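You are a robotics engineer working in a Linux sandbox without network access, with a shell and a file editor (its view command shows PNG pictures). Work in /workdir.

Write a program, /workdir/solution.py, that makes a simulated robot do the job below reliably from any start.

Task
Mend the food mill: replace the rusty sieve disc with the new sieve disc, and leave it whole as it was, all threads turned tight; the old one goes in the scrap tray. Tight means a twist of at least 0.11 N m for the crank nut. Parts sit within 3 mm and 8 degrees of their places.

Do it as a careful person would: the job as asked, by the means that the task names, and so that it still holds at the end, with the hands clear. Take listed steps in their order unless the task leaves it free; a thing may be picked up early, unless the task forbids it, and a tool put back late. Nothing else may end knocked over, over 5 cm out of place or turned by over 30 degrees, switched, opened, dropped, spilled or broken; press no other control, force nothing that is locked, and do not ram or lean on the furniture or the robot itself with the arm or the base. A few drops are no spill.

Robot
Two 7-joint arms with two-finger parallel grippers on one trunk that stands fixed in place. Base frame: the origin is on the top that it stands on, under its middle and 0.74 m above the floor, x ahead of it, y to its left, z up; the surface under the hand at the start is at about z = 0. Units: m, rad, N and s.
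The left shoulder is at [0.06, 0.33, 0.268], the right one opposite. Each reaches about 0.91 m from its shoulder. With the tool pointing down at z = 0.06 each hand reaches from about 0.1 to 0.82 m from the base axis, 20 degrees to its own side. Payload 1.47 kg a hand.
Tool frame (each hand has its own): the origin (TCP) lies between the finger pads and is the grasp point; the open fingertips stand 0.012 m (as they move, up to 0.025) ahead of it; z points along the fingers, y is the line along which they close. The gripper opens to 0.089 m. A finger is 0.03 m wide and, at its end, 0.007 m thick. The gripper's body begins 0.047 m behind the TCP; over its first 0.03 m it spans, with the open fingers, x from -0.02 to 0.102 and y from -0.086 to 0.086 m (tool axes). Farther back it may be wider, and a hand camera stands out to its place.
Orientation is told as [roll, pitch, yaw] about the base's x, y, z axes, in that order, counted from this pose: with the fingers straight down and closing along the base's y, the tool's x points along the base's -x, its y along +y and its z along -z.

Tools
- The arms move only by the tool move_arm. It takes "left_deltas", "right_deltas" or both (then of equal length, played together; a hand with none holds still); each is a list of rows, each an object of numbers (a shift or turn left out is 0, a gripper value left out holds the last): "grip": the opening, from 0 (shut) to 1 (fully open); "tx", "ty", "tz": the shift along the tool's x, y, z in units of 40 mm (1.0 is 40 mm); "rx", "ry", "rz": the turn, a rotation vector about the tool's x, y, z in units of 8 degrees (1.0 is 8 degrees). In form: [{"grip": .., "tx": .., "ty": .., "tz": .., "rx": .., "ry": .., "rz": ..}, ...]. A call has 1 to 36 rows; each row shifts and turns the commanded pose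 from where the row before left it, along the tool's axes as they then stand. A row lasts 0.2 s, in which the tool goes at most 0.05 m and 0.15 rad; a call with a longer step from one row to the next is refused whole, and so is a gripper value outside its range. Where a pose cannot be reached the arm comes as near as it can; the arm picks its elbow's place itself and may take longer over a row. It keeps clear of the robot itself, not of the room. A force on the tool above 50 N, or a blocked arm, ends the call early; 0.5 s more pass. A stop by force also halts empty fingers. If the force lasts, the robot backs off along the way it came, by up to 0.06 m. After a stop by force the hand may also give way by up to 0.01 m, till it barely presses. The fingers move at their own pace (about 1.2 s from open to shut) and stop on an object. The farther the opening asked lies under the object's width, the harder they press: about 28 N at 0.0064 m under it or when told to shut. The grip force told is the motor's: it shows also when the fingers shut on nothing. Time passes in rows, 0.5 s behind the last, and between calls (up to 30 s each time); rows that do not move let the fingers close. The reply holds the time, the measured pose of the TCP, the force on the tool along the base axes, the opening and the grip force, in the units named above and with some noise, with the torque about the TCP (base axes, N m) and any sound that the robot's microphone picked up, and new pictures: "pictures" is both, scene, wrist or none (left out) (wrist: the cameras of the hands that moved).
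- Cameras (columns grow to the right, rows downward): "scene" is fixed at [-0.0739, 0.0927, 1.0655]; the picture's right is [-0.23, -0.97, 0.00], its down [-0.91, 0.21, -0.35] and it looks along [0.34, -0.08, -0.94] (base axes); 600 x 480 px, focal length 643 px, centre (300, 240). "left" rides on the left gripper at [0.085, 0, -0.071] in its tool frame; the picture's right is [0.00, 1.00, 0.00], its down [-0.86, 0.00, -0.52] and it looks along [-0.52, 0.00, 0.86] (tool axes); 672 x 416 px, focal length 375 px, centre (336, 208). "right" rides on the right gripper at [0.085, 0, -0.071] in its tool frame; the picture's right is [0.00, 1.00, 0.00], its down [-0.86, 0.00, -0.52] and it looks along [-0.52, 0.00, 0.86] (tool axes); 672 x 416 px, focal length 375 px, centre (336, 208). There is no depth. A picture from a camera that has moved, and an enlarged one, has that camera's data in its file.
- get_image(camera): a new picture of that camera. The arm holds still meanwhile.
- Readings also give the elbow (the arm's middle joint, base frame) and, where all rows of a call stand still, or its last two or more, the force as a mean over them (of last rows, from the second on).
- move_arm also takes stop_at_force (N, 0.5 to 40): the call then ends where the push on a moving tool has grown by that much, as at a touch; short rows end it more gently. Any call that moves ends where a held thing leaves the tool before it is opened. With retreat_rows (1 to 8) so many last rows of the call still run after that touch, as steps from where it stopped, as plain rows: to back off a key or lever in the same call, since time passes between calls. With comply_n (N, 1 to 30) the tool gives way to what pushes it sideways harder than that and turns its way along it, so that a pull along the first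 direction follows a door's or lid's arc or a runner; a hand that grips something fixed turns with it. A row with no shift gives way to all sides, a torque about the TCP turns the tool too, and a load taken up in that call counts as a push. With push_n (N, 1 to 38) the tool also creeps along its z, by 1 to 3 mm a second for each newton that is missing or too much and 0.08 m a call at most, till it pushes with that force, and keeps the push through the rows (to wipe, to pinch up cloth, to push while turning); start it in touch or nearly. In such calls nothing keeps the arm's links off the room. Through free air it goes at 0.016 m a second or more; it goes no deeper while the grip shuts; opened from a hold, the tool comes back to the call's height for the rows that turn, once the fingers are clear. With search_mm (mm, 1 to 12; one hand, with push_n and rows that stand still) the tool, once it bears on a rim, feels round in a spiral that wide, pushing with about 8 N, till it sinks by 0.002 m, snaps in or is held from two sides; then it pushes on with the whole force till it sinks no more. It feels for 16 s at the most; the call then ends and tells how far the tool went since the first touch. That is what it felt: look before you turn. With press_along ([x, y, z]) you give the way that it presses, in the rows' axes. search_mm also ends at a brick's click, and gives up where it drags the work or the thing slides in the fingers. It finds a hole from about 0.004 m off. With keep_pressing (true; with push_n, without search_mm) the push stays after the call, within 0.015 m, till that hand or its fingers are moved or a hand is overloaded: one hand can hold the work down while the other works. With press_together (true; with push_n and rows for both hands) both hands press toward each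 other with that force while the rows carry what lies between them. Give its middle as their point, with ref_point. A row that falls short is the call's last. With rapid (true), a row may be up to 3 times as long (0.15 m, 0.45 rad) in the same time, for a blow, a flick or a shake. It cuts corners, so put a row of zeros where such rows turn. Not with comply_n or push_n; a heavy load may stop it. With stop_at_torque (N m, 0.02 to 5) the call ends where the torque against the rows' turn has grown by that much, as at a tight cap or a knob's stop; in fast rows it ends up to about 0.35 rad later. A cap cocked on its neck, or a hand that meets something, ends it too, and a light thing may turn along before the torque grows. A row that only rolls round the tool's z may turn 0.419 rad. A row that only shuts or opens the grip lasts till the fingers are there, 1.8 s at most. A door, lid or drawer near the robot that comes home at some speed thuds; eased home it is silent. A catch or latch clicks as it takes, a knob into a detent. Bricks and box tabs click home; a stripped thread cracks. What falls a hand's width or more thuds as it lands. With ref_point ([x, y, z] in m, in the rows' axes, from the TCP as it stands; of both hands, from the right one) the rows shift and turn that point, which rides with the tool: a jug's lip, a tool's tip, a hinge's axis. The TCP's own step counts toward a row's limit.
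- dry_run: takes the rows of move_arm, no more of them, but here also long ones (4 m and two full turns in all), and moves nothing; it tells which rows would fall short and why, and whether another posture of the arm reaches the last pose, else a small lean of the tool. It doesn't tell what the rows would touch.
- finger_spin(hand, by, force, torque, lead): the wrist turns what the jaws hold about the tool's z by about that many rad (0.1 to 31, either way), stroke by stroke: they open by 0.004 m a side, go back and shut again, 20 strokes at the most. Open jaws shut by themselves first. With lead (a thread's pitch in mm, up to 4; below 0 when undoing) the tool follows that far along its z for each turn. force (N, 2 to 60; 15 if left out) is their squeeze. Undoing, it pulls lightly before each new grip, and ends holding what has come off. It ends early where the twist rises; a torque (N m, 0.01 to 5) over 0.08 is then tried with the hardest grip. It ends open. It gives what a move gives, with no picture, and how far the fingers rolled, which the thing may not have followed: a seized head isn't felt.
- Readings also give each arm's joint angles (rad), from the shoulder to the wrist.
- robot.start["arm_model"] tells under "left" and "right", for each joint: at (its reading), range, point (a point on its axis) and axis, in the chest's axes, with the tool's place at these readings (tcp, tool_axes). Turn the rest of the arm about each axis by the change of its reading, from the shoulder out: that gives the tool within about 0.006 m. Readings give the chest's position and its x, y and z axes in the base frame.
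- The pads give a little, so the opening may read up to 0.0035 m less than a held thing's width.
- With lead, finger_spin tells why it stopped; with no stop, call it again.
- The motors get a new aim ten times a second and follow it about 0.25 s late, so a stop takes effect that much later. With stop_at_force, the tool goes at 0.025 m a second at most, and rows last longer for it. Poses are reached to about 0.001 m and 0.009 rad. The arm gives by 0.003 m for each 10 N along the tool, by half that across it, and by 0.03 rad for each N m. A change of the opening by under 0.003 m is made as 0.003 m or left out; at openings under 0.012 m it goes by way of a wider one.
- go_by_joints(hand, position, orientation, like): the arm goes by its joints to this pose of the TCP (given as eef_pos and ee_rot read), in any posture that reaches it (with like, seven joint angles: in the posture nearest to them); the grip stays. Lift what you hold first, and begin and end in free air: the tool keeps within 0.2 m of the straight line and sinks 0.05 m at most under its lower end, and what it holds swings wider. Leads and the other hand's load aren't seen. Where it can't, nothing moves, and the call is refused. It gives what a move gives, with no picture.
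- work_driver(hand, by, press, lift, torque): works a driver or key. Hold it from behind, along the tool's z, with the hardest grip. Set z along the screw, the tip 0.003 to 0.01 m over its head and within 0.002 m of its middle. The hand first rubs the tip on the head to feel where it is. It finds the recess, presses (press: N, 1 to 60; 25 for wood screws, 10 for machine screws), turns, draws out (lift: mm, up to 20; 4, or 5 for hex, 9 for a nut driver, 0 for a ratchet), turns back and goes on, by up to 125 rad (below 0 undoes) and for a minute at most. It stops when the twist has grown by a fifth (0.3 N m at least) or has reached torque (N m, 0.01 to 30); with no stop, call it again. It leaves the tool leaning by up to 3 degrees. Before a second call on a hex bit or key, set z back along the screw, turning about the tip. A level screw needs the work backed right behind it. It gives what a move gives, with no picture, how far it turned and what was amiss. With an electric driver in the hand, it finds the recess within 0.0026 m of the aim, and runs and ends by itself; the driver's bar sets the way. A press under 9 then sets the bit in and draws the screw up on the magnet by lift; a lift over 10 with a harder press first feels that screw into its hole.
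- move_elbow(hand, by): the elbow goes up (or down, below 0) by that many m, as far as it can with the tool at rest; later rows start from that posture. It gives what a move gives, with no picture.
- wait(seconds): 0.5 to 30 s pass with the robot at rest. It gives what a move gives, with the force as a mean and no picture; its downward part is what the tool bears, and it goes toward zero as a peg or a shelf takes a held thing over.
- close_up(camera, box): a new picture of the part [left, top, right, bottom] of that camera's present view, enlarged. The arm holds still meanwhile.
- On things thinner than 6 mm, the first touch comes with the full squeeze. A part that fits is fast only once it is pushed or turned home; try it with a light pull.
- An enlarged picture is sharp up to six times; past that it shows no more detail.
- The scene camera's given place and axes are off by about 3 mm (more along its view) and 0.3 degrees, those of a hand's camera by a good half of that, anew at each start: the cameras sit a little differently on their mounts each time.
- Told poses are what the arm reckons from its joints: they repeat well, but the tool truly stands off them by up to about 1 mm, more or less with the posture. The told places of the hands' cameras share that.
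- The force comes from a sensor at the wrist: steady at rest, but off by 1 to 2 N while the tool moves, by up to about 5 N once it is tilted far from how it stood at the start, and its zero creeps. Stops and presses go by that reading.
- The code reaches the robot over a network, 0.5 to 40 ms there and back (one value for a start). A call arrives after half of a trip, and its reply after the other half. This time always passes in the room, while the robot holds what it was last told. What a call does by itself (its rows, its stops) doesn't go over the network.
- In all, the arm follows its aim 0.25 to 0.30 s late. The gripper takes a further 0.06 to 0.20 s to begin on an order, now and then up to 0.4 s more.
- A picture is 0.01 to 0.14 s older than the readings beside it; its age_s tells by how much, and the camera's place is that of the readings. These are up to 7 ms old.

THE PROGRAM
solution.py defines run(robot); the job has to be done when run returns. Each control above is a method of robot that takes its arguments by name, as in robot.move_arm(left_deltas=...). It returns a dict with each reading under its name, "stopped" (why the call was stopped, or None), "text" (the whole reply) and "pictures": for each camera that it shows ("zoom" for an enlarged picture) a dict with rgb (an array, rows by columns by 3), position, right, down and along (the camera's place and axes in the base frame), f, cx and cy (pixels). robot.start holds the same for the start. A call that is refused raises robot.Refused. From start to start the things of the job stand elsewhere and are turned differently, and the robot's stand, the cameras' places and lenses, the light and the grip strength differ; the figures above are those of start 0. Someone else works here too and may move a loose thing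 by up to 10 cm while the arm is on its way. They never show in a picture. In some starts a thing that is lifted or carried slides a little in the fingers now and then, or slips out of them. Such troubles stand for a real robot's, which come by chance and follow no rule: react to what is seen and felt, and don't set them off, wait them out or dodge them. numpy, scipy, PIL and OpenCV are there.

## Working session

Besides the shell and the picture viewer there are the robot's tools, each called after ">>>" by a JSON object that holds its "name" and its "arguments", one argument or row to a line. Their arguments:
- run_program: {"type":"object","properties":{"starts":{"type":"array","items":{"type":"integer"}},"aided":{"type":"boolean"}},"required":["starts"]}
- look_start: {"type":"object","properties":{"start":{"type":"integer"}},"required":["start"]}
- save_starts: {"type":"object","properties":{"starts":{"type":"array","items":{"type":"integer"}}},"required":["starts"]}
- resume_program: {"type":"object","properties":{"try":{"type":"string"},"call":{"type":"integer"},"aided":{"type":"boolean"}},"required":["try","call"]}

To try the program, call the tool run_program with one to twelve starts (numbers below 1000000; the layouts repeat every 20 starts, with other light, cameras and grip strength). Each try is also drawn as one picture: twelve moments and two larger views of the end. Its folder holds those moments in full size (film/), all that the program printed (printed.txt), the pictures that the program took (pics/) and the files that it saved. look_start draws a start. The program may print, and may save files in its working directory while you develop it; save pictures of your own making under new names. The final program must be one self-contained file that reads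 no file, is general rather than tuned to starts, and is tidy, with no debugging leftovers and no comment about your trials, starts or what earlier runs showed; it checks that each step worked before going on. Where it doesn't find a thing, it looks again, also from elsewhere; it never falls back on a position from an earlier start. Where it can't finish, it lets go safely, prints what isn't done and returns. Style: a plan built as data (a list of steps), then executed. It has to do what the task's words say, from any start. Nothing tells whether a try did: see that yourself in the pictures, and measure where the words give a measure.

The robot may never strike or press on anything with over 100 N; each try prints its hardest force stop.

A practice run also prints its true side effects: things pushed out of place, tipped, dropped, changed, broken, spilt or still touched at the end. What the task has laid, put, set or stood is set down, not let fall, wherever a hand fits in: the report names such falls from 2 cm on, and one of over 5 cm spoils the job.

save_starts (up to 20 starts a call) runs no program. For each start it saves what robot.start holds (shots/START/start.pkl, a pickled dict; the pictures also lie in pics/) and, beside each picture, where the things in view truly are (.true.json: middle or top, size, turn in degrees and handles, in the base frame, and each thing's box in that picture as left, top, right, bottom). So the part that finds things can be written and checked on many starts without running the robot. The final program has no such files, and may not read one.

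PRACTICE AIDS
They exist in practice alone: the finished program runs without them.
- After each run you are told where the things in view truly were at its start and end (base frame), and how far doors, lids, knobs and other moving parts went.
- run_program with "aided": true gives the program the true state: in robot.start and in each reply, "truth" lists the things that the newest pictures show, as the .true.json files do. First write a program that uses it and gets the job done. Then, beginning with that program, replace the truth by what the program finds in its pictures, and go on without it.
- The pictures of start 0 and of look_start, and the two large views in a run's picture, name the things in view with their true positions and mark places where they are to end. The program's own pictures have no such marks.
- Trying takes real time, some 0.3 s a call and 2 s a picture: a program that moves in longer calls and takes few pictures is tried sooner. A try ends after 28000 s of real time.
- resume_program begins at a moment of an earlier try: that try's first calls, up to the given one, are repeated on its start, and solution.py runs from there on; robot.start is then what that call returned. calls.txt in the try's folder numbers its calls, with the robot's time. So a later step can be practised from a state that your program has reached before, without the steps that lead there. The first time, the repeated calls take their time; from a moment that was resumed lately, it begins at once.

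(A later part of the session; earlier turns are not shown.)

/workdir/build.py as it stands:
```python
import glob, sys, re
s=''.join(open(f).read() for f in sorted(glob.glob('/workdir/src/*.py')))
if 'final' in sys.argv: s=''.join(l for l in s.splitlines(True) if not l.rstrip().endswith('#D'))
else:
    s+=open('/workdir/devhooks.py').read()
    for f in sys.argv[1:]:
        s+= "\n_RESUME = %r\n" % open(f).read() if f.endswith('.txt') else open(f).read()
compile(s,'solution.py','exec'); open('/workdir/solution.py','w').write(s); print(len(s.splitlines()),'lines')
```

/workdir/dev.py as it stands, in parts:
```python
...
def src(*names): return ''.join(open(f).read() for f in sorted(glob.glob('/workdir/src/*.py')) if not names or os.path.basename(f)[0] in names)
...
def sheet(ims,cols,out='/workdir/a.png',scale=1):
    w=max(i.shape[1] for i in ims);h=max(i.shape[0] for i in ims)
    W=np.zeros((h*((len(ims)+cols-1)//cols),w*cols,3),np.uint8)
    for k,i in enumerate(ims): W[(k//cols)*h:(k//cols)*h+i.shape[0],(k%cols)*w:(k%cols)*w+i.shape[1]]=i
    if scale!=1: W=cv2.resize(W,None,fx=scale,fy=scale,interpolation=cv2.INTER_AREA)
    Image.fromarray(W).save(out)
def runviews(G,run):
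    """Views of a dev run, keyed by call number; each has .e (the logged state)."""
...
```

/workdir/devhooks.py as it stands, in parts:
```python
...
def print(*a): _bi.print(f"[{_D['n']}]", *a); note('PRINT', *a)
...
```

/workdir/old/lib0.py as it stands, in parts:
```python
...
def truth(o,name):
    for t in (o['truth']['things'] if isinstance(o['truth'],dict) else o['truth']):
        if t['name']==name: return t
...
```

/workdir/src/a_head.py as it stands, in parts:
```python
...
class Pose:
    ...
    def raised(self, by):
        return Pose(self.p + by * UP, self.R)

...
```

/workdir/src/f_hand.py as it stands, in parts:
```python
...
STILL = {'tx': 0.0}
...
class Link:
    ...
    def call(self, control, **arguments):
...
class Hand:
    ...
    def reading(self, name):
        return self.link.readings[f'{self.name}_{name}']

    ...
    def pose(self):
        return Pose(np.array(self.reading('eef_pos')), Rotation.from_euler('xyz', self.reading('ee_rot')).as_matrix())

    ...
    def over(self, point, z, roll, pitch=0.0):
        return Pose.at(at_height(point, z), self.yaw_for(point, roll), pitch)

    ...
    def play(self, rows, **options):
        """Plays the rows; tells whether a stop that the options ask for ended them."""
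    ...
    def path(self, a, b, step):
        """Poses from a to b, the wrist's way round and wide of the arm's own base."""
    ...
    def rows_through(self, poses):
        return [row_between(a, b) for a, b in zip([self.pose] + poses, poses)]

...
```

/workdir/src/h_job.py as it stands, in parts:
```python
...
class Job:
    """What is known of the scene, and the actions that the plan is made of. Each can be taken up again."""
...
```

```bash
cd /workdir; cat dev.py; cat t5.py; grep -v "tug\|standing" runs/022_start7/log.txt | sed -n '/lift the crank/,/lift the paddle/p' | cut -c1-200; echo; grep -v "tug\|standing" runs/022_start11/log.txt | sed -n '/lift the crank/,$p' | head -24 | cut -c1-220
```

```text
import numpy as np, cv2, json, glob, os, pickle, time
from PIL import Image
np.set_printoptions(suppress=True,precision=4,linewidth=200)
def src(*names): return ''.join(open(f).read() for f in sorted(glob.glob('/workdir/src/*.py')) if not names or os.path.basename(f)[0] in names)
VERBOSE=[True]
def note(*a):
    if VERBOSE[0]: print('     .',*[round(x,3) if isinstance(x,float) else x for x in a])
CAM=np.array([[0,1,0],[-0.8547,0,-0.5191],[-0.5191,0,0.8547]]).T
FLIP=np.diag([-1.,1,-1])
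def loadpic(path):
    d=json.load(open(path[:-4]+'.json')); d['rgb']=np.array(Image.open(path).convert('RGB')); return d
def toolof(G,d):
    R=np.array([d['right'],d['down'],d['along']]).T@CAM.T
    return G['Pose'](np.array(d['position'])-R@np.array([0.0854,0,-0.0705]),R@FLIP)
def view(G,path,opening=0.05,mount=None,tint=(-.35,0),hand=None):
    d=loadpic(path); v=G['View'](d,hand or toolof(G,d),opening,mount or G['Pose']()); v.table_tint=np.array(tint); v.rgb=d['rgb']; return v
def draw(v,items,scale=1,fingers=False,crop=None):
    im=cv2.resize(v.rgb,None,fx=scale,fy=scale,interpolation=cv2.INTER_CUBIC)
    if fingers:
        e=cv2.resize(v.free,None,fx=scale,fy=scale,interpolation=cv2.INTER_NEAREST); e=cv2.morphologyEx(e,cv2.MORPH_GRADIENT,np.ones((2,2),np.uint8))>0; im[e]=(0,128,255)
    for k,it in enumerate(items):
        sh,pose=it[:2]
        if pose is None: continue
        p,t=v.edges(sh,pose,it[2] if len(it)>2 else ())
        if len(p)==0: continue
        for q in (v.project(pose.apply(p))+0.5)*scale-0.5: cv2.circle(im,(int(round(q[0]*16)),int(round(q[1]*16))),16,[(0,255,0),(255,0,255),(255,255,0),(0,255,255)][k%4],-1,cv2.LINE_AA,4)
    if crop is not None:
        c=((v.project(np.array(crop[0]))+0.5)*scale).astype(int); w,h=crop[1]
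        x=np.clip(c[0]-w//2,0,max(0,im.shape[1]-w)); y=np.clip(c[1]-h//2,0,max(0,im.shape[0]-h)); im=im[y:y+h,x:x+w]
    return im
def sheet(ims,cols,out='/workdir/a.png',scale=1):
    w=max(i.shape[1] for i in ims);h=max(i.shape[0] for i in ims)
    W=np.zeros((h*((len(ims)+cols-1)//cols),w*cols,3),np.uint8)
    for k,i in enumerate(ims): W[(k//cols)*h:(k//cols)*h+i.shape[0],(k%cols)*w:(k%cols)*w+i.shape[1]]=i
    if scale!=1: W=cv2.resize(W,None,fx=scale,fy=scale,interpolation=cv2.INTER_AREA)
    Image.fromarray(W).save(out)
def runviews(G,run):
    """Views of a dev run, keyed by call number; each has .e (the logged state)."""
    L=pickle.load(open(glob.glob(f'/workdir/runs/{run}*/views.pkl')[0],'rb')); F=[f for f in sorted(glob.glob(f'/workdir/runs/{run}*/pics/*.png')) if '/000_' not in f]
    P=lambda p: None if p is None else G['Pose'](*p)
    T={t.name:t for t in map(G.get,('TRAY','OLD_DISC','NEW_DISC','PADDLE','CRANK','NUT'))}
    E={e['n']:(e,f) for e,f in zip(L,F)}
    def V(n,mount=None):
        e,f=E[n]; v=view(G,f,e['opening'],mount or P(e['mount']),e['tint'],P(e['pose'])); v.e=e; v.mill=P(e['mill']); v.hold=P(e['hold']); v.part=T.get(e['part'])
        v.fitted={T[k]:P(p) for k,p in e['fitted'].items()}; v.lying={T[k]:P(p) for k,p in e['lying'].items()}; v.truth=e['truth']; return v
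    V.ns=list(E); V.E=E
    return V
from dev import *
import sys
exec(src('a','b','c','d','e')); G=globals()
N={'new sieve disc': 'sieve disc', 'paddle': 'mill paddle', 'crank': 'mill crank'}
def cmp(v,part,pose):
    t=v.truth.get(N.get(part.name,part.name))
    if not t or pose is None: return 'none' if pose is None else '-'
    off={'crank':(0.0317,0,0.0168),'paddle':(0.009,0,0.034),'crank nut':(0,0,.0085)}.get(part.name,(0,0,.01))
    return ((pose.apply(off)-t['centre'])*1e3).round(1), round(float(np.degrees(wrap(pose.yaw-np.radians(t['yaw']))))*(part.period>0),1), round(float(np.degrees(pose.tilt)),1), t['tilt']
if __name__=='__main__':
  for r in sys.argv[1:]:
    V=runviews(G,r); k=0
    for n in V.ns:
        if V.E[n][0]['part'] and (V.E[n][0]['part'][0]!='r' or (k:=k+1)<3):
            v=V(n); t=time.time(); h=find_held(v,v.part,v.hold); print(r,n,v.part.name,cmp(v,v.part,h and v.hand_pose@h),round(time.time()-t,1))
  [82 174s] ===== lift the crank off and lay it aside
  [85 179s] rim 0.9077 [ 0.3098 -0.0487  0.    ]
  [85 179s]    truth food mill bowl err mm [-1.9 -0.4  0. ] yaw -71.0 -71.0 tilt 0.0 0 at [0.303, 0.003, 0.059]
  [85 179s] near crank 0.7607 [310.1 -47.9  97. ] -68.0203 [ 0.  13.9  0. ] 1
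  [85 179s]    truth crank err mm [-1.9 -0.1 -0.3] yaw -68.0 -68.0 tilt 13.9 15 at [0.325, -0.08, 0.106]
  [89 186s] near crank 0.8017 [309.8 -47.5  97.1] -68.108 [-0.4 14.7 -0. ] 1
  [89 186s]    truth crank err mm [-2.1  0.1 -0.7] yaw -68.1 -68.0 tilt 14.7 15 at [0.325, -0.08, 0.106]
  [91 190s] spot [ 0.48 -0.36  0.  ] 0.3746
  [92 191s] STOP move_arm stopped in row 1 (right hand): the held thing left the tool; the commanded pose is now the measured one
  [92 191s] PRINT lift the crank off and lay it aside: the crank slipped out of the fingers
  [93 192s] ===== lift the crank off and lay it aside
  [93 192s] ===== lift the paddle out and lay it aside

  [82 176s] ===== lift the crank off and lay it aside
  [85 183s] rim 0.8659 [ 0.2498 -0.0353  0.    ]
  [85 183s]    truth food mill bowl err mm [ 1.5  0.6 -0. ] yaw -96.3 -97.0 tilt 0.0 0 at [0.263, 0.014, 0.059]
  [85 183s] near crank 0.7793 [250.2 -34.3  97.9] -94.3311 [ 0.2 13.8 -0. ] 1
  [85 183s]    truth crank err mm [0.5 1.  0.6] yaw -94.3 -94.0 tilt 13.8 15 at [0.247, -0.07, 0.106]
  [89 189s] near crank 0.8226 [250.  -34.6  97.2] -94.252 [ 0.3 14.1 -0. ] 1
  [89 189s]    truth crank err mm [ 0.4  0.7 -0.2] yaw -94.3 -94.0 tilt 14.1 15 at [0.247, -0.07, 0.106]
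  [92 196s] spot [ 0.45 -0.34  0.  ] 0.3716
  [96 204s] held crank 0.1743 [ -1.8   0.3 -28.9] [ 0.1461 -0.0434  0.    ] -0.5533 | 0.2761 [ -3.8   0.5 -31.8] [0.2 9.4 0. ] -0.3057
  [96 204s] PRINT lift the crank off and lay it aside: the crank is not to be seen in the fingers
  [97 208s] ===== lift the crank off and lay it aside
  [97 208s] spot [ 0.33 -0.42  0.  ] 0.4365
  [101 215s] held crank 0.2005 [ -2.6  -0.1 -28.7] [0.103  0.4363 0.    ] -0.3606 | 0.2787 [-13.4   0.2 -21.8] [ 4.8 15.   0. ] 16.5835
  [101 215s] PRINT lift the crank off and lay it aside: the crank is not to be seen in the fingers
  [102 219s] ===== lift the crank off and lay it aside
  [102 219s] spot [0.43 0.09 0.  ] 0.5138
  [106 228s] held crank 0.1865 [ -2.    0.4 -28.7] [ 0.0179  0.3164 -0.    ] -6.4162 | 0.274 [ -1.7   0.4 -33.6] [-1.1 11.8 -0. ] -6.3976
  [106 228s] PRINT lift the crank off and lay it aside: the crank is not to be seen in the fingers
  [107 231s] ===== lift the crank off and lay it aside
  [107 231s] spot [ 0.24 -0.53  0.  ] 0.6106
  [111 242s] held crank 0.1665 [ -3.7   0.1 -28.9] [ 0.0883  0.0647 -0.    ] -2.9364 | 0.2917 [ -6.3  -0.2 -17.9] [-7.6 25.2  0. ] -16.9533
  [111 242s] PRINT lift the crank off and lay it aside: the crank is not to be seen in the fingers
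  [112 246s] ===== lift the crank off and lay it aside
  [112 246s] spot [ 0.46 -0.03  0.  ] 0.6702
```

View /workdir/runs/022_start7/film.png

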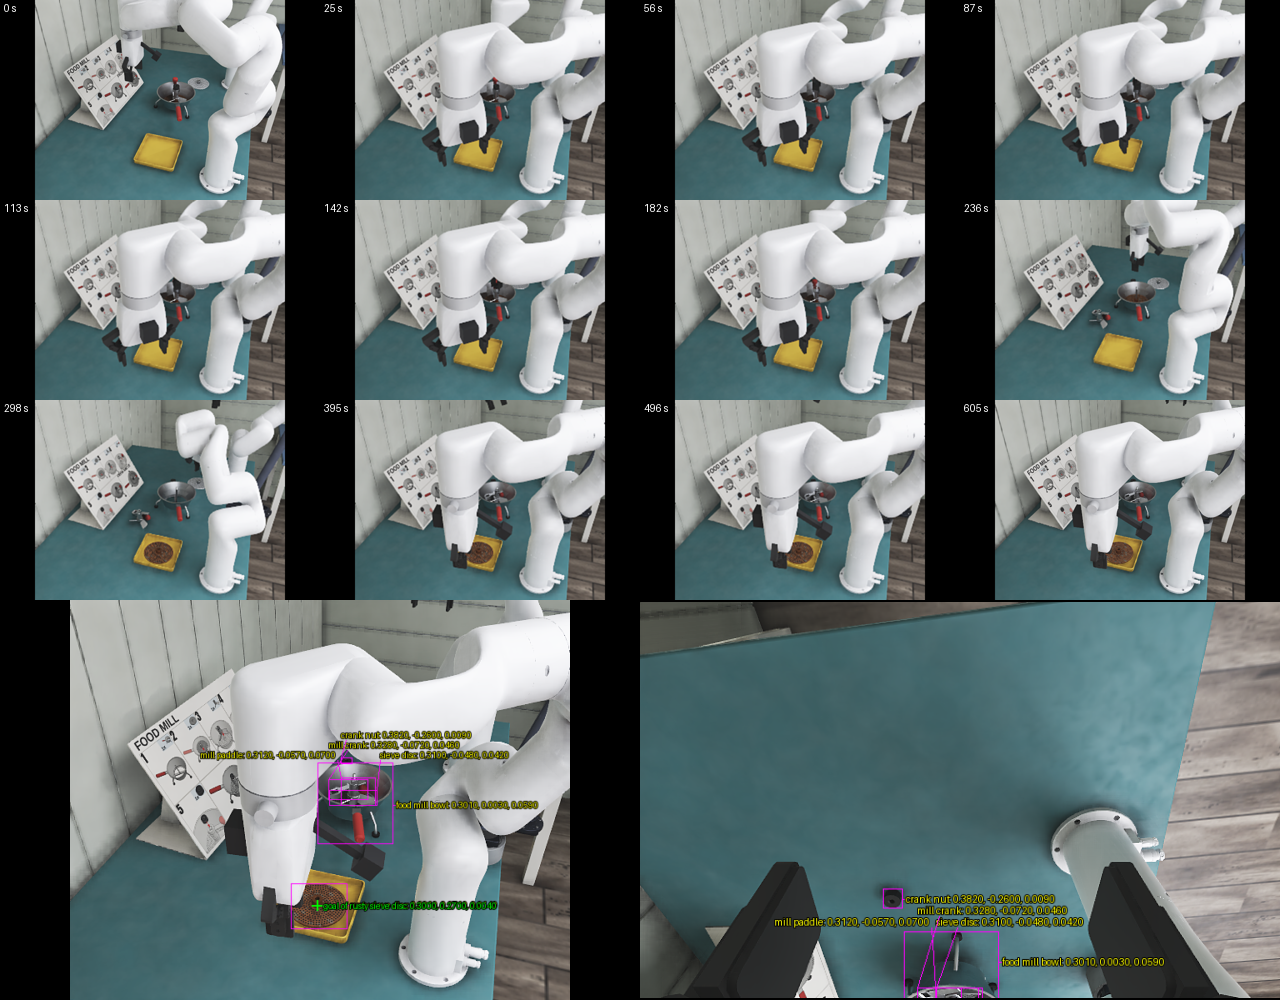

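```bash
cd /workdir && cat > t4.py <<'EOF'
from dev import *
exec(src('a','b','c','d','e')); G=globals()
ims=[]
V=runviews(G,'022_start7')
for n in [n for n in V.ns if 85<=n<=112][:6]:
    v=V(n); print(n,v.part and v.part.name,v.hand_pose.p,v.truth.get('mill crank')); ims.append(v.rgb)
V=runviews(G,'022_start11')
for n in [n for n in V.ns if 85<=n<=101][1:4]:
    v=V(n); print(n,v.part and v.part.name,v.hand_pose.p,v.e['opening'],v.truth.get('mill crank')); ims.append(v.rgb)
sheet(ims,3,scale=0.8)
EOF
python3 t4.py; sed -n 86,96p runs/022_start7/calls.txt
```

```text
85 None [ 0.3116 -0.0474  0.1774] {'name': 'mill crank', 'centre': [0.325, -0.08, 0.106], 'size': [0.096, 0.033, 0.034], 'yaw': -68.0, 'tilt': 15, 'foot_top_z': [0.077, 0.135]}
89 None [ 0.3127 -0.0541  0.1234] {'name': 'mill crank', 'centre': [0.325, -0.08, 0.106], 'size': [0.096, 0.033, 0.034], 'yaw': -68.0, 'tilt': 15, 'foot_top_z': [0.077, 0.135]}
95 None [ 0.3094 -0.0483  0.1753] {'name': 'mill crank', 'centre': [0.328, -0.09, 0.057], 'size': [0.096, 0.033, 0.034], 'yaw': -177.0, 'tilt': 126, 'foot_top_z': [0.029, 0.085]}
98 None [ 0.31   -0.0484  0.0994] {'name': 'mill crank', 'centre': [0.328, -0.09, 0.057], 'size': [0.096, 0.033, 0.034], 'yaw': -177.0, 'tilt': 126, 'foot_top_z': [0.029, 0.085]}
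104 paddle [0.4401 0.1092 0.1432] {'name': 'mill crank', 'centre': [0.442, 0.074, 0.078], 'size': [0.096, 0.033, 0.034], 'yaw': 158.0, 'tilt': 140, 'foot_top_z': [0.032, 0.124]}
109 None [0.4388 0.1181 0.1359] {'name': 'mill crank', 'centre': [0.447, 0.075, 0.009], 'size': [0.096, 0.033, 0.034], 'yaw': 166.0, 'tilt': 165, 'foot_top_z': [-0.02, 0.039]}
89 None [ 0.2483 -0.0403  0.1258] 0.0527 {'name': 'mill crank', 'centre': [0.247, -0.07, 0.106], 'size': [0.096, 0.033, 0.034], 'yaw': -94.0, 'tilt': 15, 'foot_top_z': [0.077, 0.135]}
96 crank [ 0.4505 -0.3397  0.1094] 0.0329 {'name': 'mill crank', 'centre': [0.419, -0.36, 0.075], 'size': [0.096, 0.033, 0.034], 'yaw': -148.0, 'tilt': 36, 'foot_top_z': [0.033, 0.117]}
101 crank [ 0.3297 -0.4203  0.1088] 0.0329 {'name': 'mill crank', 'centre': [0.293, -0.427, 0.074], 'size': [0.096, 0.033, 0.034], 'yaw': -170.0, 'tilt': 36, 'foot_top_z': [0.032, 0.117]}
86 181.6 s move_arm
87 185.0 s move_arm
88 185.7 s move_arm
89 185.8 s get_image
90 187.3 s move_arm
91 190.5 s move_arm
92 191.0 s move_arm
93 192.4 s move_arm
94 194.2 s move_arm
95 194.2 s get_image
96 198.8 s move_arm
```

View /workdir/a.png

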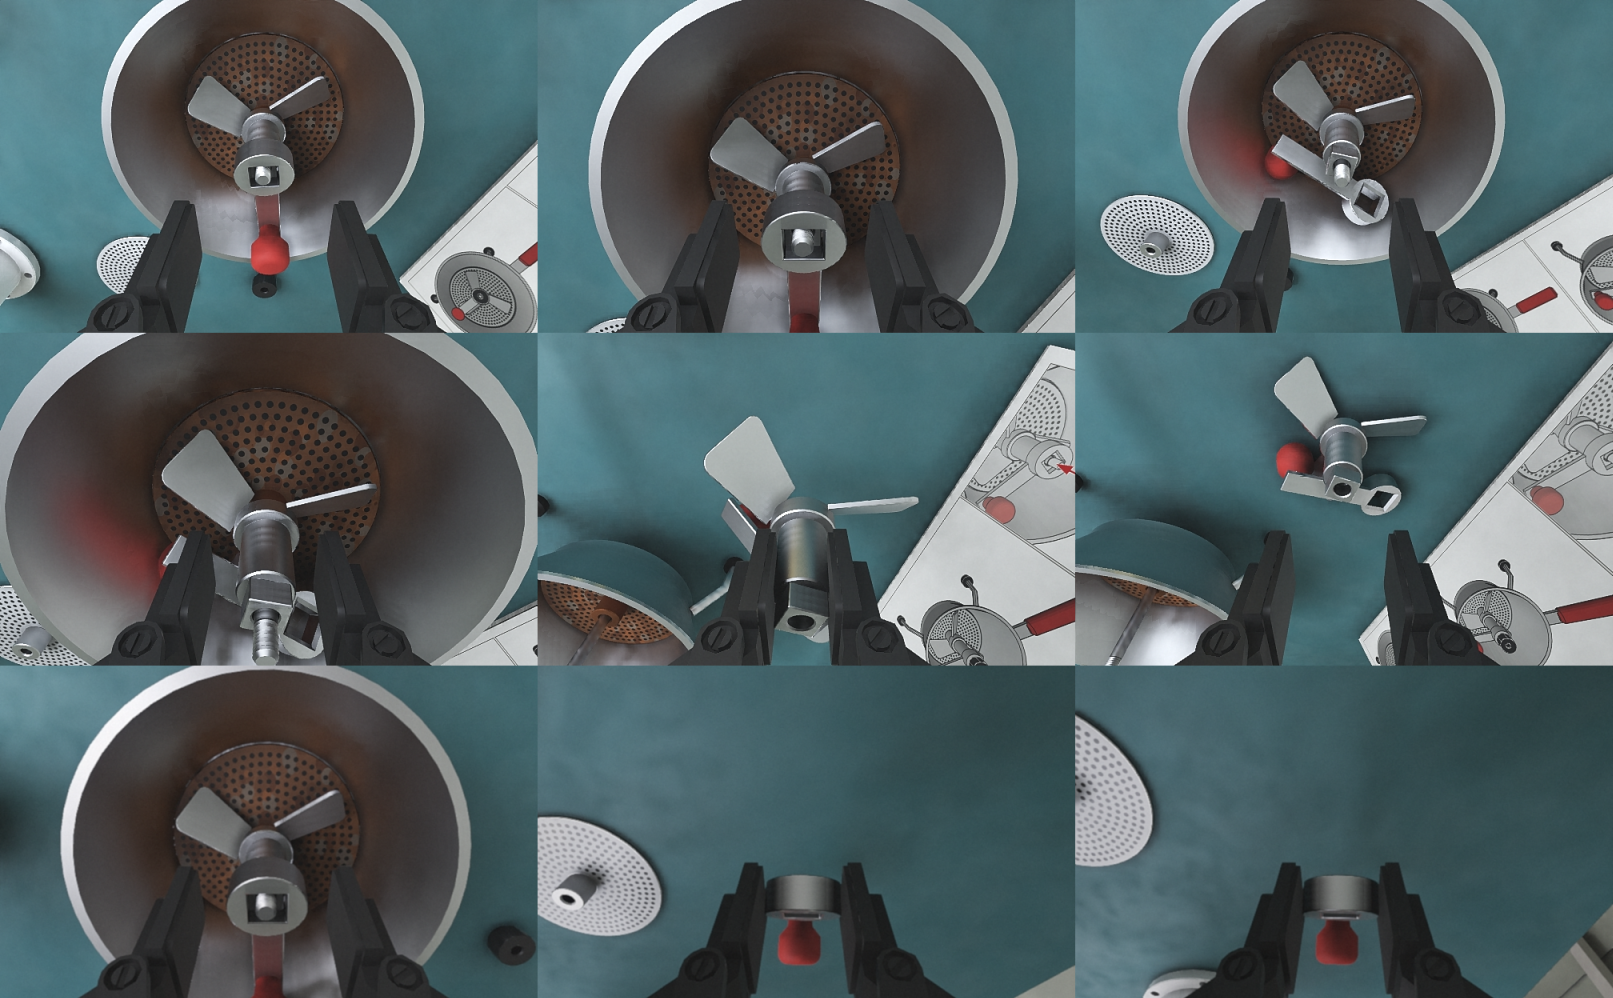

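```bash
cd /workdir && grep -h "held crank" runs/022_start{4,6,9,10}/log.txt | cut -c1-150; cat > x1.py <<'EOF'

def run(robot):
    job = Job(robot); hand = job.right
    def peek(tag):
        r = hand.link.call('get_image', camera='right')
        t = {t['name']: t for t in r.get('truth') or []}.get('mill crank') or {}
        print(tag, r['t'], hand.pose.p, hand.opening, hand.reading('finger_force'), hand.reading('force'), hand.reading('wrist_torque'), t.get('centre'), t.get('tilt'))
    peek('start')
    for k in range(5):
        hand.play(hand.rows_through(hand.path(hand.pose, hand.pose.raised(0.011), 0.005))); peek('up')
    for k in range(6):
        hand.play(hand.rows_through(hand.path(hand.pose, Pose(hand.pose.p + [0.01, -0.02, 0], hand.pose.R), 0.01))); peek('go')
EOF
python3 build.py x1.py
```

```text
  [75 161s] held crank nut 0.7397 [  1.6  -0.3 -27.3] [ 0.0365 -0.7661  0.    ] 0.0 | 0.7531 [  0.1  -0.3 -26.1] [ 0.0383  0.5447 -0.    ] 0.0017
  [93 196s] held crank 0.7759 [ -1.    0.7 -28.5] [-0.1  1.5  0. ] -0.6837 | 0.7771 [ -1.3   0.7 -28.2] [-0.   1.5  0. ] -0.6998
  [205 414s] held crank 0.7914 [  0.7   0.7 -29. ] [ 0.0638  0.679  -0.    ] -0.8195 | 0.8045 [  1.1   0.6 -29.5] [0.0211 0.7287 0.    ] -0.823
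  [235 471s] held crank nut 0.7041 [  1.1   0.9 -28.6] [ 0.4799 -0.1823 -0.    ] -0.0002 | 0.6998 [  2.    0.9 -29.5] [ 0.0585  0.0531 -0.    ] -0.000
  [80 171s] held crank nut 0.6896 [  0.1  -0.2 -27.6] [0.0206 0.0239 0.    ] -0.0 | 0.6862 [  0.8  -0.2 -28.1] [ 0.0182 -0.3905  0.    ] 0.0
  [99 206s] held crank 0.8759 [ -1.2   0.4 -28.2] [ 0.5  1.5 -0. ] -0.4251 | 0.8787 [ -0.8   0.4 -28.7] [ 0.5  1.6 -0. ] -0.4875
  [226 465s] held crank 0.7156 [ -0.4  -0.3 -28.3] [0.3624 0.3165 0.    ] 0.1464 | 0.7136 [ -0.3  -0.3 -28.5] [0.4 2.5 0. ] 0.1284
  [250 508s] held crank nut 0.7556 [ -1.1  -0.3 -27.3] [-0.0952 -0.1429 -0.    ] -0.0001 | 0.7558 [ -2.2  -0.3 -26.5] [0.2161 0.944  0.    ] 0.0031
  [75 167s] held crank nut 0.788 [ -2.4   0.6 -27.6] [-0.1506  0.3266  0.    ] -0.0 | 0.7773 [ -0.6   0.7 -29.1] [-0.0973 -0.7463  0.    ] 0.0
  [94 202s] held crank 0.7193 [ -1.1   1.  -26.5] [ 0.   3.6 -0. ] 0.7407 | 0.6741 [  0.5   1.  -28. ] [-0.1  5.2 -0. ] -0.5226
  [201 424s] held crank 0.7716 [ -0.    0.5 -27.3] [-0.4394  0.472  -0.    ] -0.9196 | 0.7625 [  0.3   0.5 -27.7] [-0.456   0.6316 -0.    ] -0.8817
  [226 471s] held crank nut 0.7893 [  0.6  -0.2 -27.5] [0.2384 0.5612 0.    ] 0.0 | 0.791 [  0.5  -0.2 -27.5] [0.4 1.  0. ] -0.0005
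  [76 162s] held crank nut 0.6587 [  0.1   0.6 -27.5] [-0.05    0.0827  0.    ] -0.0 | 0.6565 [  0.4   0.6 -27.8] [-0.0523 -0.1298  0.    ] 0.0
  [94 195s] held crank 0.7292 [ -0.1   0.9 -27.7] [ 0.5  1.4 -0. ] -0.72 | 0.7303 [ -0.1   1.  -27.7] [0.5 1.4 0. ] -0.7177
1603 lines
```

>>> {"name": "resume_program", "arguments": {
  "try": "022_start7",
  "call": 90,
  "aided": true
}}

```text
start 7: the program crashed; ended at 187 s after 1 calls; force stops 0; side effects: mill crank is still touched; picture: runs/023_start7/film.png
truly, at the start (base frame, m): food mill bowl middle [0.304, 0.003, 0.059], turned -71.0 degrees; sieve disc middle [0.245, -0.293, 0.01], turned 118.0 degrees; mill paddle middle [0.316, -0.056, 0.07], turned -71.0 degrees; mill crank middle [0.324, -0.078, 0.11], turned -71.0 degrees; crank nut middle [0.313, -0.048, 0.117], turned -71.0 degrees; rusty sieve disc middle [0.313, -0.048, 0.042], turned -71.0 degrees; scrap tray inside top [0.3, 0.27, 0.004], turned -90.0 degrees; scrap tray middle [0.3, 0.27, 0.01], turned -90.0 degrees; leaflet middle [0.652, -0.005, 0.133], turned -95.0 degrees
truly, at the end (base frame, m): food mill bowl middle [0.303, 0.003, 0.059], turned -71.0 degrees; sieve disc middle [0.245, -0.293, 0.01], turned 118.0 degrees; mill paddle middle [0.314, -0.056, 0.07], turned -68.0 degrees; mill crank middle [0.324, -0.08, 0.106], turned -68.0 degrees; rusty sieve disc middle [0.311, -0.048, 0.042], turned -71.0 degrees; scrap tray inside top [0.3, 0.27, 0.004], turned -90.0 degrees; leaflet middle [0.652, -0.005, 0.133], turned -95.0 degrees; scrap tray middle [0.3, 0.27, 0.01], turned -90.0 degrees
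Traceback (most recent call last):
  File "solution.py", line 1599, in run
    peek('start')
    ~~~~^^^^^^^^^
  File "solution.py", line 1598, in peek
    print(tag, r['t'], hand.pose.p, hand.opening, hand.reading('finger_force'), hand.reading('force'), hand.reading('wrist_torque'), t.get('centre'), t.get('tilt'))
               ~^^^^^
KeyError: 't'
```

>>> {"name": "resume_program", "arguments": {
  "try": "022_start11",
  "call": 91,
  "aided": true
}}

```text
start 11: the program crashed; ended at 192 s after 1 calls; force stops 0; side effects: mill crank is still touched; picture: runs/024_start11/film.png
truly, at the start (base frame, m): food mill bowl middle [0.263, 0.015, 0.059], turned -96.0 degrees; sieve disc middle [0.296, -0.238, 0.01], turned -105.0 degrees; mill paddle middle [0.248, -0.044, 0.07], turned -96.0 degrees; mill crank middle [0.246, -0.067, 0.11], turned -96.0 degrees; crank nut middle [0.249, -0.035, 0.117], turned -96.0 degrees; rusty sieve disc middle [0.249, -0.035, 0.042], turned -96.0 degrees; scrap tray inside top [0.3, 0.27, 0.004], turned -90.0 degrees; leaflet middle [0.646, 0.01, 0.133], turned -81.0 degrees; scrap tray middle [0.3, 0.27, 0.01], turned -90.0 degrees
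truly, at the end (base frame, m): food mill bowl middle [0.263, 0.014, 0.059], turned -97.0 degrees; sieve disc middle [0.296, -0.238, 0.01], turned -105.0 degrees; mill paddle middle [0.248, -0.044, 0.07], turned -94.0 degrees; mill crank middle [0.248, -0.07, 0.106], turned -94.0 degrees; crank nut middle [0.44, -0.151, 0.009], turned 61.0 degrees; rusty sieve disc middle [0.249, -0.036, 0.042], turned -97.0 degrees; scrap tray middle [0.3, 0.27, 0.01], turned -90.0 degrees; leaflet middle [0.646, 0.01, 0.133], turned -81.0 degrees
Traceback (most recent call last):
  File "solution.py", line 1599, in run
    peek('start')
    ~~~~^^^^^^^^^
  File "solution.py", line 1598, in peek
    print(tag, r['t'], hand.pose.p, hand.opening, hand.reading('finger_force'), hand.reading('force'), hand.reading('wrist_torque'), t.get('centre'), t.get('tilt'))
               ~^^^^^
KeyError: 't'
```

```bash
cd /workdir && sed -i "s/print(tag, r\['t'\]/print(tag, hand.link.readings['t']/" x1.py && python3 build.py x1.py
```

```text
1603 lines
```

>>> {"name": "resume_program", "arguments": {
  "try": "022_start7",
  "call": 90,
  "aided": true
}}

```text
start 7: the program ran to its end; ended at 201 s after 23 calls; force stops 0; side effects: mill crank is still touched; picture: runs/025_start7/film.png
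truly, at the start (base frame, m): food mill bowl middle [0.304, 0.003, 0.059], turned -71.0 degrees; sieve disc middle [0.245, -0.293, 0.01], turned 118.0 degrees; mill paddle middle [0.316, -0.056, 0.07], turned -71.0 degrees; mill crank middle [0.324, -0.078, 0.11], turned -71.0 degrees; crank nut middle [0.313, -0.048, 0.117], turned -71.0 degrees; rusty sieve disc middle [0.313, -0.048, 0.042], turned -71.0 degrees; scrap tray inside top [0.3, 0.27, 0.004], turned -90.0 degrees; scrap tray middle [0.3, 0.27, 0.01], turned -90.0 degrees; leaflet middle [0.652, -0.005, 0.133], turned -95.0 degrees
truly, at the end (base frame, m): food mill bowl middle [0.303, 0.003, 0.059], turned -71.0 degrees; sieve disc middle [0.245, -0.293, 0.01], turned 118.0 degrees; mill paddle middle [0.314, -0.056, 0.07], turned -68.0 degrees; mill crank middle [0.384, -0.201, 0.162], turned -68.0 degrees; crank nut middle [0.382, -0.26, 0.009], turned -120.0 degrees; rusty sieve disc middle [0.311, -0.048, 0.042], turned -71.0 degrees; scrap tray inside top [0.3, 0.27, 0.004], turned -90.0 degrees; leaflet middle [0.652, -0.005, 0.133], turned -95.0 degrees
[1] start 187.3 [ 0.3126 -0.0541  0.1234] 0.0327 27.7 [0.3, -0.1, 0.4] [0.07, 0.02, 0.01] [0.324, -0.08, 0.106] 15
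[3] up 188.5 [ 0.3122 -0.0545  0.1346] 0.0327 27.9 [0.3, -0.3, -0.6] [0.08, 0.05, 0.01] [0.323, -0.081, 0.117] 15
[5] up 189.7 [ 0.3122 -0.0537  0.1457] 0.0327 27.5 [0.2, -0.4, -0.5] [0.07, 0.05, 0.0] [0.323, -0.08, 0.128] 15
[7] up 190.9 [ 0.3124 -0.0534  0.1566] 0.0327 28.0 [0.5, -0.2, -1.0] [0.06, 0.08, 0.01] [0.324, -0.08, 0.139] 15
[9] up 192.1 [ 0.3126 -0.0532  0.1685] 0.0327 27.3 [0.4, -0.2, -0.8] [0.05, 0.07, 0.0] [0.324, -0.08, 0.151] 15
[11] up 193.3 [ 0.3122 -0.0534  0.1795] 0.0327 27.9 [0.1, -0.4, -0.5] [0.08, 0.02, 0.0] [0.323, -0.08, 0.162] 15
[13] go 194.5 [ 0.3225 -0.0738  0.1793] 0.0327 27.6 [0.5, -0.3, -0.6] [0.06, 0.07, 0.01] [0.334, -0.1, 0.162] 15
[15] go 195.7 [ 0.3322 -0.0939  0.1798] 0.0327 27.9 [0.3, -0.3, -0.8] [0.06, 0.05, 0.01] [0.344, -0.12, 0.162] 15
[17] go 196.9 [ 0.3426 -0.1139  0.1794] 0.0327 27.9 [0.7, -0.3, -0.9] [0.06, 0.11, 0.02] [0.354, -0.14, 0.162] 15
[19] go 198.1 [ 0.3526 -0.134   0.1796] 0.0327 27.9 [0.3, -0.4, -0.7] [0.07, 0.05, 0.0] [0.364, -0.16, 0.162] 15
[21] go 199.3 [ 0.3629 -0.154   0.1798] 0.0327 27.8 [0.4, -0.1, -0.7] [0.03, 0.06, 0.0] [0.374, -0.18, 0.162] 15
[23] go 200.5 [ 0.3725 -0.1741  0.1802] 0.0327 28.0 [0.1, 0.0, -0.5] [0.01, 0.02, 0.0] [0.384, -0.201, 0.162] 15
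```

>>> {"name": "resume_program", "arguments": {
  "try": "022_start11",
  "call": 91,
  "aided": true
}}

```text
start 11: the program ran to its end; ended at 206 s after 23 calls; force stops 0; side effects: mill crank is still touched; picture: runs/026_start11/film.png
truly, at the start (base frame, m): food mill bowl middle [0.263, 0.015, 0.059], turned -96.0 degrees; sieve disc middle [0.296, -0.238, 0.01], turned -105.0 degrees; mill paddle middle [0.248, -0.044, 0.07], turned -96.0 degrees; mill crank middle [0.246, -0.067, 0.11], turned -96.0 degrees; crank nut middle [0.249, -0.035, 0.117], turned -96.0 degrees; rusty sieve disc middle [0.249, -0.035, 0.042], turned -96.0 degrees; scrap tray inside top [0.3, 0.27, 0.004], turned -90.0 degrees; leaflet middle [0.646, 0.01, 0.133], turned -81.0 degrees; scrap tray middle [0.3, 0.27, 0.01], turned -90.0 degrees
truly, at the end (base frame, m): food mill bowl middle [0.263, 0.014, 0.059], turned -97.0 degrees; sieve disc middle [0.296, -0.238, 0.01], turned -105.0 degrees; mill paddle middle [0.248, -0.044, 0.07], turned -94.0 degrees; mill crank middle [0.308, -0.19, 0.161], turned -94.0 degrees; crank nut middle [0.44, -0.151, 0.009], turned 61.0 degrees; rusty sieve disc middle [0.249, -0.036, 0.042], turned -97.0 degrees; scrap tray inside top [0.3, 0.27, 0.004], turned -90.0 degrees; leaflet middle [0.646, 0.01, 0.133], turned -81.0 degrees
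[1] start 192.4 [ 0.2497 -0.0419  0.125 ] 0.0329 27.6 [-1.8, 0.9, -0.2] [0.09, 0.01, 0.01] [0.248, -0.07, 0.106] 15
[3] up 193.6 [ 0.2498 -0.042   0.1364] 0.0329 28.2 [-0.4, -0.3, -0.9] [0.07, -0.06, -0.01] [0.248, -0.07, 0.118] 15
[5] up 194.8 [ 0.2494 -0.0424  0.1468] 0.0329 28.4 [-0.2, -0.2, -0.8] [0.05, -0.03, 0.0] [0.247, -0.071, 0.128] 15
[7] up 196.1 [ 0.2494 -0.0417  0.1581] 0.0329 28.2 [-0.1, -0.2, -1.0] [0.08, -0.03, 0.0] [0.247, -0.07, 0.14] 15
[9] up 197.3 [ 0.2491 -0.0419  0.1695] 0.0329 28.2 [-0.4, 0.1, -1.1] [0.04, -0.06, -0.02] [0.247, -0.07, 0.151] 15
[11] up 198.5 [ 0.2493 -0.0421  0.1806] 0.0329 28.3 [-0.4, -0.2, -0.7] [0.06, -0.08, -0.01] [0.247, -0.07, 0.162] 15
[13] go 199.8 [ 0.26   -0.0618  0.1809] 0.0329 27.4 [-0.4, -0.1, -0.8] [0.07, -0.07, -0.01] [0.258, -0.09, 0.162] 15
[15] go 201.0 [ 0.2693 -0.0822  0.1803] 0.0329 27.9 [-0.3, -0.1, -1.0] [0.07, -0.06, -0.02] [0.267, -0.11, 0.161] 15
[17] go 202.2 [ 0.28   -0.1018  0.1807] 0.0329 28.2 [-0.2, -0.2, -1.0] [0.08, -0.04, 0.0] [0.278, -0.13, 0.162] 15
[19] go 203.4 [ 0.2904 -0.1221  0.1801] 0.0329 27.7 [-0.3, -0.1, -1.3] [0.07, -0.05, -0.01] [0.289, -0.15, 0.161] 15
[21] go 204.7 [ 0.3003 -0.1421  0.1796] 0.0329 27.8 [-0.3, 0.2, -1.1] [0.02, -0.05, -0.01] [0.298, -0.17, 0.161] 15
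[23] go 205.9 [ 0.3102 -0.162   0.1797] 0.0329 27.4 [-0.4, 0.2, -1.0] [0.03, -0.06, -0.01] [0.308, -0.19, 0.161] 15
```

```bash
cd /workdir && cat > x1.py <<'EOF'

def run(robot):
    job = Job(robot); hand = job.right
    def peek(tag):
        r = hand.link.call('get_image', camera='right')
        t = {t['name']: t for t in r.get('truth') or []}.get('mill crank') or {}
        print(tag, hand.link.readings['t'], hand.pose.p, hand.opening, hand.reading('finger_force'), hand.reading('force'), t.get('centre'), t.get('tilt'))
    peek('start')
    for k in range(3):
        r = hand.link.call('move_arm', right_deltas=[STILL]); peek('still ' + str(r['stopped']))
    print(r['text'][-600:])
EOF
python3 build.py x1.py
```

```text
1602 lines
```

>>> {"name": "resume_program", "arguments": {
  "try": "022_start7",
  "call": 91,
  "aided": true
}}

```text
start 7: the program ran to its end; ended at 193 s after 7 calls; force stops 0; side effects: mill crank is still touched; picture: runs/027_start7/film.png
truly, at the start (base frame, m): food mill bowl middle [0.304, 0.003, 0.059], turned -71.0 degrees; sieve disc middle [0.245, -0.293, 0.01], turned 118.0 degrees; mill paddle middle [0.316, -0.056, 0.07], turned -71.0 degrees; mill crank middle [0.324, -0.078, 0.11], turned -71.0 degrees; crank nut middle [0.313, -0.048, 0.117], turned -71.0 degrees; rusty sieve disc middle [0.313, -0.048, 0.042], turned -71.0 degrees; scrap tray inside top [0.3, 0.27, 0.004], turned -90.0 degrees; scrap tray middle [0.3, 0.27, 0.01], turned -90.0 degrees; leaflet middle [0.652, -0.005, 0.133], turned -95.0 degrees
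truly, at the end (base frame, m): food mill bowl middle [0.303, 0.003, 0.059], turned -71.0 degrees; sieve disc middle [0.245, -0.293, 0.01], turned 118.0 degrees; mill paddle middle [0.314, -0.056, 0.07], turned -68.0 degrees; mill crank middle [0.323, -0.079, 0.165], turned -68.0 degrees; crank nut middle [0.382, -0.26, 0.009], turned -120.0 degrees; rusty sieve disc middle [0.311, -0.048, 0.042], turned -71.0 degrees; scrap tray inside top [0.3, 0.27, 0.004], turned -90.0 degrees; leaflet middle [0.652, -0.005, 0.133], turned -95.0 degrees; scrap tray middle [0.3, 0.27, 0.01], turned -90.0 degrees
[1] start 190.5 [ 0.3121 -0.0528  0.1829] 0.0327 28.1 [0.4, -0.4, -0.7] [0.323, -0.079, 0.165] 15
[3] still None 191.3 [ 0.3121 -0.0529  0.1827] 0.0327 28.2 [0.3, -0.3, -0.7] [0.323, -0.079, 0.165] 15
[5] still None 192.1 [ 0.3121 -0.0529  0.1828] 0.0327 28.2 [0.6, -0.3, -0.8] [0.323, -0.079, 0.165] 15
[7] still None 192.9 [ 0.3121 -0.0529  0.1828] 0.0327 27.9 [0.4, -0.2, -0.7] [0.323, -0.079, 0.165] 15
[7] .162, -0.668, -0.56, 2.133, -0.333, 1.597, -1.506]
left_elbow: [-0.0889, 0.3339, 0.526]
right_eef_pos: [0.3121, -0.0529, 0.1828]
right_ee_rot: [-0.004, 0.241, -1.19]
right_force: [0.4, -0.2, -0.7]
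right_mean force: [0.46, -0.34, -0.7]
right_wrist_torque: [0.05, 0.06, 0.0]
right_opening: 0.0327
right_finger_force: 27.9
right_joint angles: [0.815, -0.321, -0.089, 2.534, 0.262, 0.866, -1.388]
right_elbow: [0.0342, -0.364, 0.5628]
right joints allow a turn about the tool's z of: [5.061, -2.618]
chest position: [0.0001, -0.0001, 0.268]
chest axes: [[1.0, 0.0, 0.0], [0.0, 1.0, 0.0], [0.0, 0.0, 1.0]]
```

```bash
cd /workdir && grep -v "tug\|standing" runs/022_start10/log.txt | sed -n '/put the new disc in/,$p' | head -30 | cut -c1-200; ls runs/022_start10/state*; cat > x1.py <<'EOF'

def run(robot):
    job = Job(robot)
    P = np.array([0.162, -0.181, 0.0])
    print(job.left.pose.p, job.right.pose.p)
    for hand in (job.right, job.left):
        for z in (0.032, 0.095):
            for roll in np.arange(0.7, 5.7, 0.6):
                target = hand.over(P, z, roll)
                poses = hand.path(hand.pose, hand.over(P, 0.2, roll), 0.06)[3::4] + [hand.over(P, 0.2, roll), target]
                r = robot.dry_run(**{hand.name + '_deltas': hand.rows_through(poses)})
                print(hand.name, z, round(roll, 1), len(poses), r['text'][:330].replace('\n', ' | '))
    print({k: v for k, v in r.items() if k not in ('text', 'truth')})
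EOF
python3 build.py x1.py
```

```text
  [149 303s] ===== put the new disc in
  [152 310s] PRINT put the new disc in: the left hand fell short of [ 0.167 -0.162  0.271]
  [152 310s] ===== put the new disc in
  [158 332s]    truth new sieve disc err mm [ 1.7  0.5 -0. ] yaw 0.0 -6.0 tilt 0.0 0 at [0.162, -0.181, 0.01]
  [159 333s] PRINT put the new disc in: the right hand fell short of [ 0.164 -0.181  0.095]
  [160 336s] ===== put the new disc in
  [166 356s] PRINT put the new disc in: the left hand fell short of [ 0.164 -0.181  0.171]
  [166 356s] ===== put the new disc in
  [169 358s] PRINT put the new disc in: the left hand fell short of [ 0.164 -0.181  0.095]
  [169 358s] ===== put the new disc in
  [172 360s] PRINT put the new disc in: the left hand fell short of [ 0.164 -0.181  0.095]
  [172 360s] ===== let go safely
  [174 370s] PRINT Not done: put the new disc in; put the paddle back; put the crank back; start the crank nut on its thread; turn the crank nut tight; check that the mill is whole; take the hands cle
  [174 370s] end
runs/022_start10/state_0.txt
runs/022_start10/state_10.txt
runs/022_start10/state_118.txt
runs/022_start10/state_149.txt
runs/022_start10/state_152.txt
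runs/022_start10/state_160.txt
runs/022_start10/state_166.txt
runs/022_start10/state_169.txt
runs/022_start10/state_172.txt
runs/022_start10/state_18.txt
runs/022_start10/state_81.txt
runs/022_start10/state_99.txt
1604 lines
```

>>> {"name": "resume_program", "arguments": {
  "try": "022_start10",
  "call": 149
}}

```text
start 10: the program ran to its end; ended at 304 s after 36 calls; force stops 0; side effects: none; picture: runs/028_start10/film.png
truly, at the start (base frame, m): food mill bowl middle [0.347, 0.112, 0.059], turned -95.0 degrees; sieve disc middle [0.162, -0.181, 0.01], turned -6.0 degrees; mill paddle middle [0.332, 0.053, 0.07], turned -95.0 degrees; mill crank middle [0.331, 0.03, 0.11], turned -95.0 degrees; crank nut middle [0.334, 0.062, 0.117], turned -95.0 degrees; rusty sieve disc middle [0.334, 0.062, 0.042], turned -95.0 degrees; scrap tray inside top [0.3, 0.37, 0.004], turned -90.0 degrees; leaflet middle [0.615, 0.063, 0.133], turned -97.0 degrees; scrap tray middle [0.3, 0.37, 0.01], turned -90.0 degrees
truly, at the end (base frame, m): food mill bowl middle [0.348, 0.112, 0.059], turned -94.0 degrees; sieve disc middle [0.162, -0.181, 0.01], turned -6.0 degrees; mill paddle middle [0.496, -0.253, 0.034], turned 123.0 degrees; mill crank middle [0.362, -0.317, 0.017], turned -125.0 degrees; crank nut middle [0.329, -0.16, 0.009], turned 5.0 degrees; rusty sieve disc middle [0.3, 0.371, 0.014], turned -47.0 degrees; scrap tray inside top [0.3, 0.37, 0.004], turned -90.0 degrees; scrap tray middle [0.3, 0.37, 0.01], turned -90.0 degrees; leaflet middle [0.615, 0.063, 0.133], turned -97.0 degrees
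ose from here; it does with the tool turned by [-0.209, 0.157, 0.0] rad about the base axes)
[0] left 0.095 1.3 5 left hand would fall short: row 3, 4, 5 (row 3: the arm would meet the robot's body; short by 0.183 m and 0.262 rad; no clear posture reaches the last pose from here; it does with the tool turned by [-0.262, 0.017, 0.0] rad about the base axes)
[0] left 0.095 1.9 5 left hand would fall short: row 2, 3, 4, 5 (row 2: the arm would meet the robot's body; short by 0.06 m and 0.157 rad; no clear posture reaches the last pose from here; it does with the tool turned by [-0.14, 0.227, 0.0] rad about the base axes)
[0] left 0.095 2.5 6 left hand would fall short: row 2, 3, 4, 5, 6 (row 2: the arm would meet the robot's body; short by 0.019 m and 0.07 rad; no clear posture reaches the last pose from here; it does with the tool turned by [-0.244, -0.087, 0.0] rad about the base axes)
[0] left 0.095 3.1 7 left hand would fall short: row 2, 3, 4, 5, 6, 7 (row 2: the arm would meet the robot's body; short by 0.004 m and 0.017 rad; no clear posture reaches the last pose from here; it does with the tool turned by [-0.157, -0.209, 0.0] rad about the base axes)
[0] left 0.095 3.7 7 left hand would fall short: row 6, 7 (row 6: the arm would meet the other arm; short by 0.016 m and 0.087 rad; no clear posture reaches the last pose from here; it does with the tool turned by [-0.192, -0.175, 0.0] rad about the base axes)
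[0] left 0.095 4.3 6 left hand would fall short: row 5, 6 (row 5: the arm would meet the other arm; short by 0.019 m and 0.087 rad; no clear posture reaches the last pose from here; it does with the tool turned by [-0.227, -0.14, 0.0] rad about the base axes)
[0] left 0.095 4.9 5 left hand would fall short: row 4, 5 (row 4: the arm would meet the other arm; short by 0.019 m and 0.052 rad; no clear posture reaches the last pose from here; it does with the tool turned by [-0.244, -0.105, 0.0] rad about the base axes)
[0] left 0.095 5.5 5 left hand would fall short: row 3, 4, 5 (row 3: the arm would meet the other arm; short by 0.022 m and 0.052 rad; no clear posture reaches the last pose from here; it does with the tool turned by [0.14, 0.209, 0.0] rad about the base axes)
[0] {'stopped': None, 'left hand would fall short': 'row 3, 4, 5 (row 3: the arm would meet the other arm; short by 0.022 m and 0.052 rad; no clear posture reaches the last pose from here; it does with the tool turned by [0.14, 0.209, 0.0] rad about the base axes)', 'pictures': {}}
```

```bash
cd /workdir && cat runs/028_start10/printed.txt | cut -c1-360 | head -22; python3 - <<'EOF'
import pickle,glob,json,numpy as np
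d=pickle.load(open('/workdir/shots/0/start.pkl','rb'))
print(json.dumps(d['arm_model']['right'],default=lambda x: np.round(x,4).tolist()))
EOF
```

```text
[0] [0.3002 0.3715 0.1141] [ 0.2315 -0.599   0.3607]
[0] right 0.032 0.7 11 every row is in reach
[0] right 0.032 1.3 10 every row is in reach
[0] right 0.032 1.9 9 every row is in reach
[0] right 0.032 2.5 8 every row is in reach
[0] right 0.032 3.1 7 every row is in reach
[0] right 0.032 3.7 6 every row is in reach
[0] right 0.032 4.3 5 every row is in reach
[0] right 0.032 4.9 5 right hand would fall short: row 5 (row 5: the arm would meet the robot's body; short by 0.018 m and 0.0 rad; another posture of the arm reaches the last pose)
[0] right 0.032 5.5 5 right hand would fall short: row 5 (row 5: the arm would meet the robot's body; short by 0.018 m and 0.0 rad; another posture of the arm reaches the last pose)
[0] right 0.095 0.7 11 every row is in reach
[0] right 0.095 1.3 10 every row is in reach
[0] right 0.095 1.9 9 every row is in reach
[0] right 0.095 2.5 8 every row is in reach
[0] right 0.095 3.1 7 every row is in reach
[0] right 0.095 3.7 6 every row is in reach
[0] right 0.095 4.3 5 every row is in reach
[0] right 0.095 4.9 5 every row is in reach
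[0] right 0.095 5.5 5 every row is in reach
[0] left 0.032 0.7 5 left hand would fall short: row 3, 4, 5 (row 3: the arm would meet the robot's body; short by 0.068 m and 0.035 rad; no clear posture reaches the last pose from here; it does with the tool turned by [-0.209, 0.157, 0.0] rad about the base axes)
[0] left 0.032 1.3 5 left hand would fall short: row 3, 4, 5 (row 3: the arm would meet the robot's body; short by 0.183 m and 0.262 rad; no clear posture reaches the last pose from here; it does with the tool turned by [-0.262, 0.017, 0.0] rad about the base axes)
[0] left 0.032 1.9 5 left hand would fall short: row 2, 3, 4, 5 (row 2: the arm would meet the robot's body; short by 0.06 m and 0.157 rad; no clear posture reaches the last pose from here; it does with the tool turned by [-0.14, 0.227, 0.0] rad about the base axes)
{"at": [1.27776, -0.78854, -0.69621, 2.14955, -0.47421, 1.63904, -2.43159], "range": [[-3.05433, 3.05433], [-2.02458, 2.05949], [-3.05433, 3.05433], [-0.05236, 3.15905], [-3.05433, 3.05433], [-1.65806, 3.10669], [-3.05433, 3.05433]], "point": [[0.06, -0.33, 0.0], [0.06, -0.33, 0.0], [0.0, -0.529, 0.2066], [0.0404, -0.5115, 0.2351], [0.319, -0.3189, 0.328], [0.319, -0.3189, 0.328], [0.3768, -0.2693, 0.2311]], "axis": [[0.0, 0.0, 1.0], [-0.9574, 0.2889, 0.0], [-0.2049, -0.6791, 0.7049], [-0.604, 0.6544, 0.4548], [0.7568, 0.6498, 0.0701], [-0.6514, 0.7587, -0.0007], [0.0019, 0.0007, -1.0]], "slides": [false, false, false, false, false, false, false], "tcp": [0.3771, -0.2692, 0.0813], "tool_axes": [[-1.0, 0.0006, -0.0019], [0.0006, 1.0, 0.0007], [0.0019, 0.0007, -1.0]]}
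```

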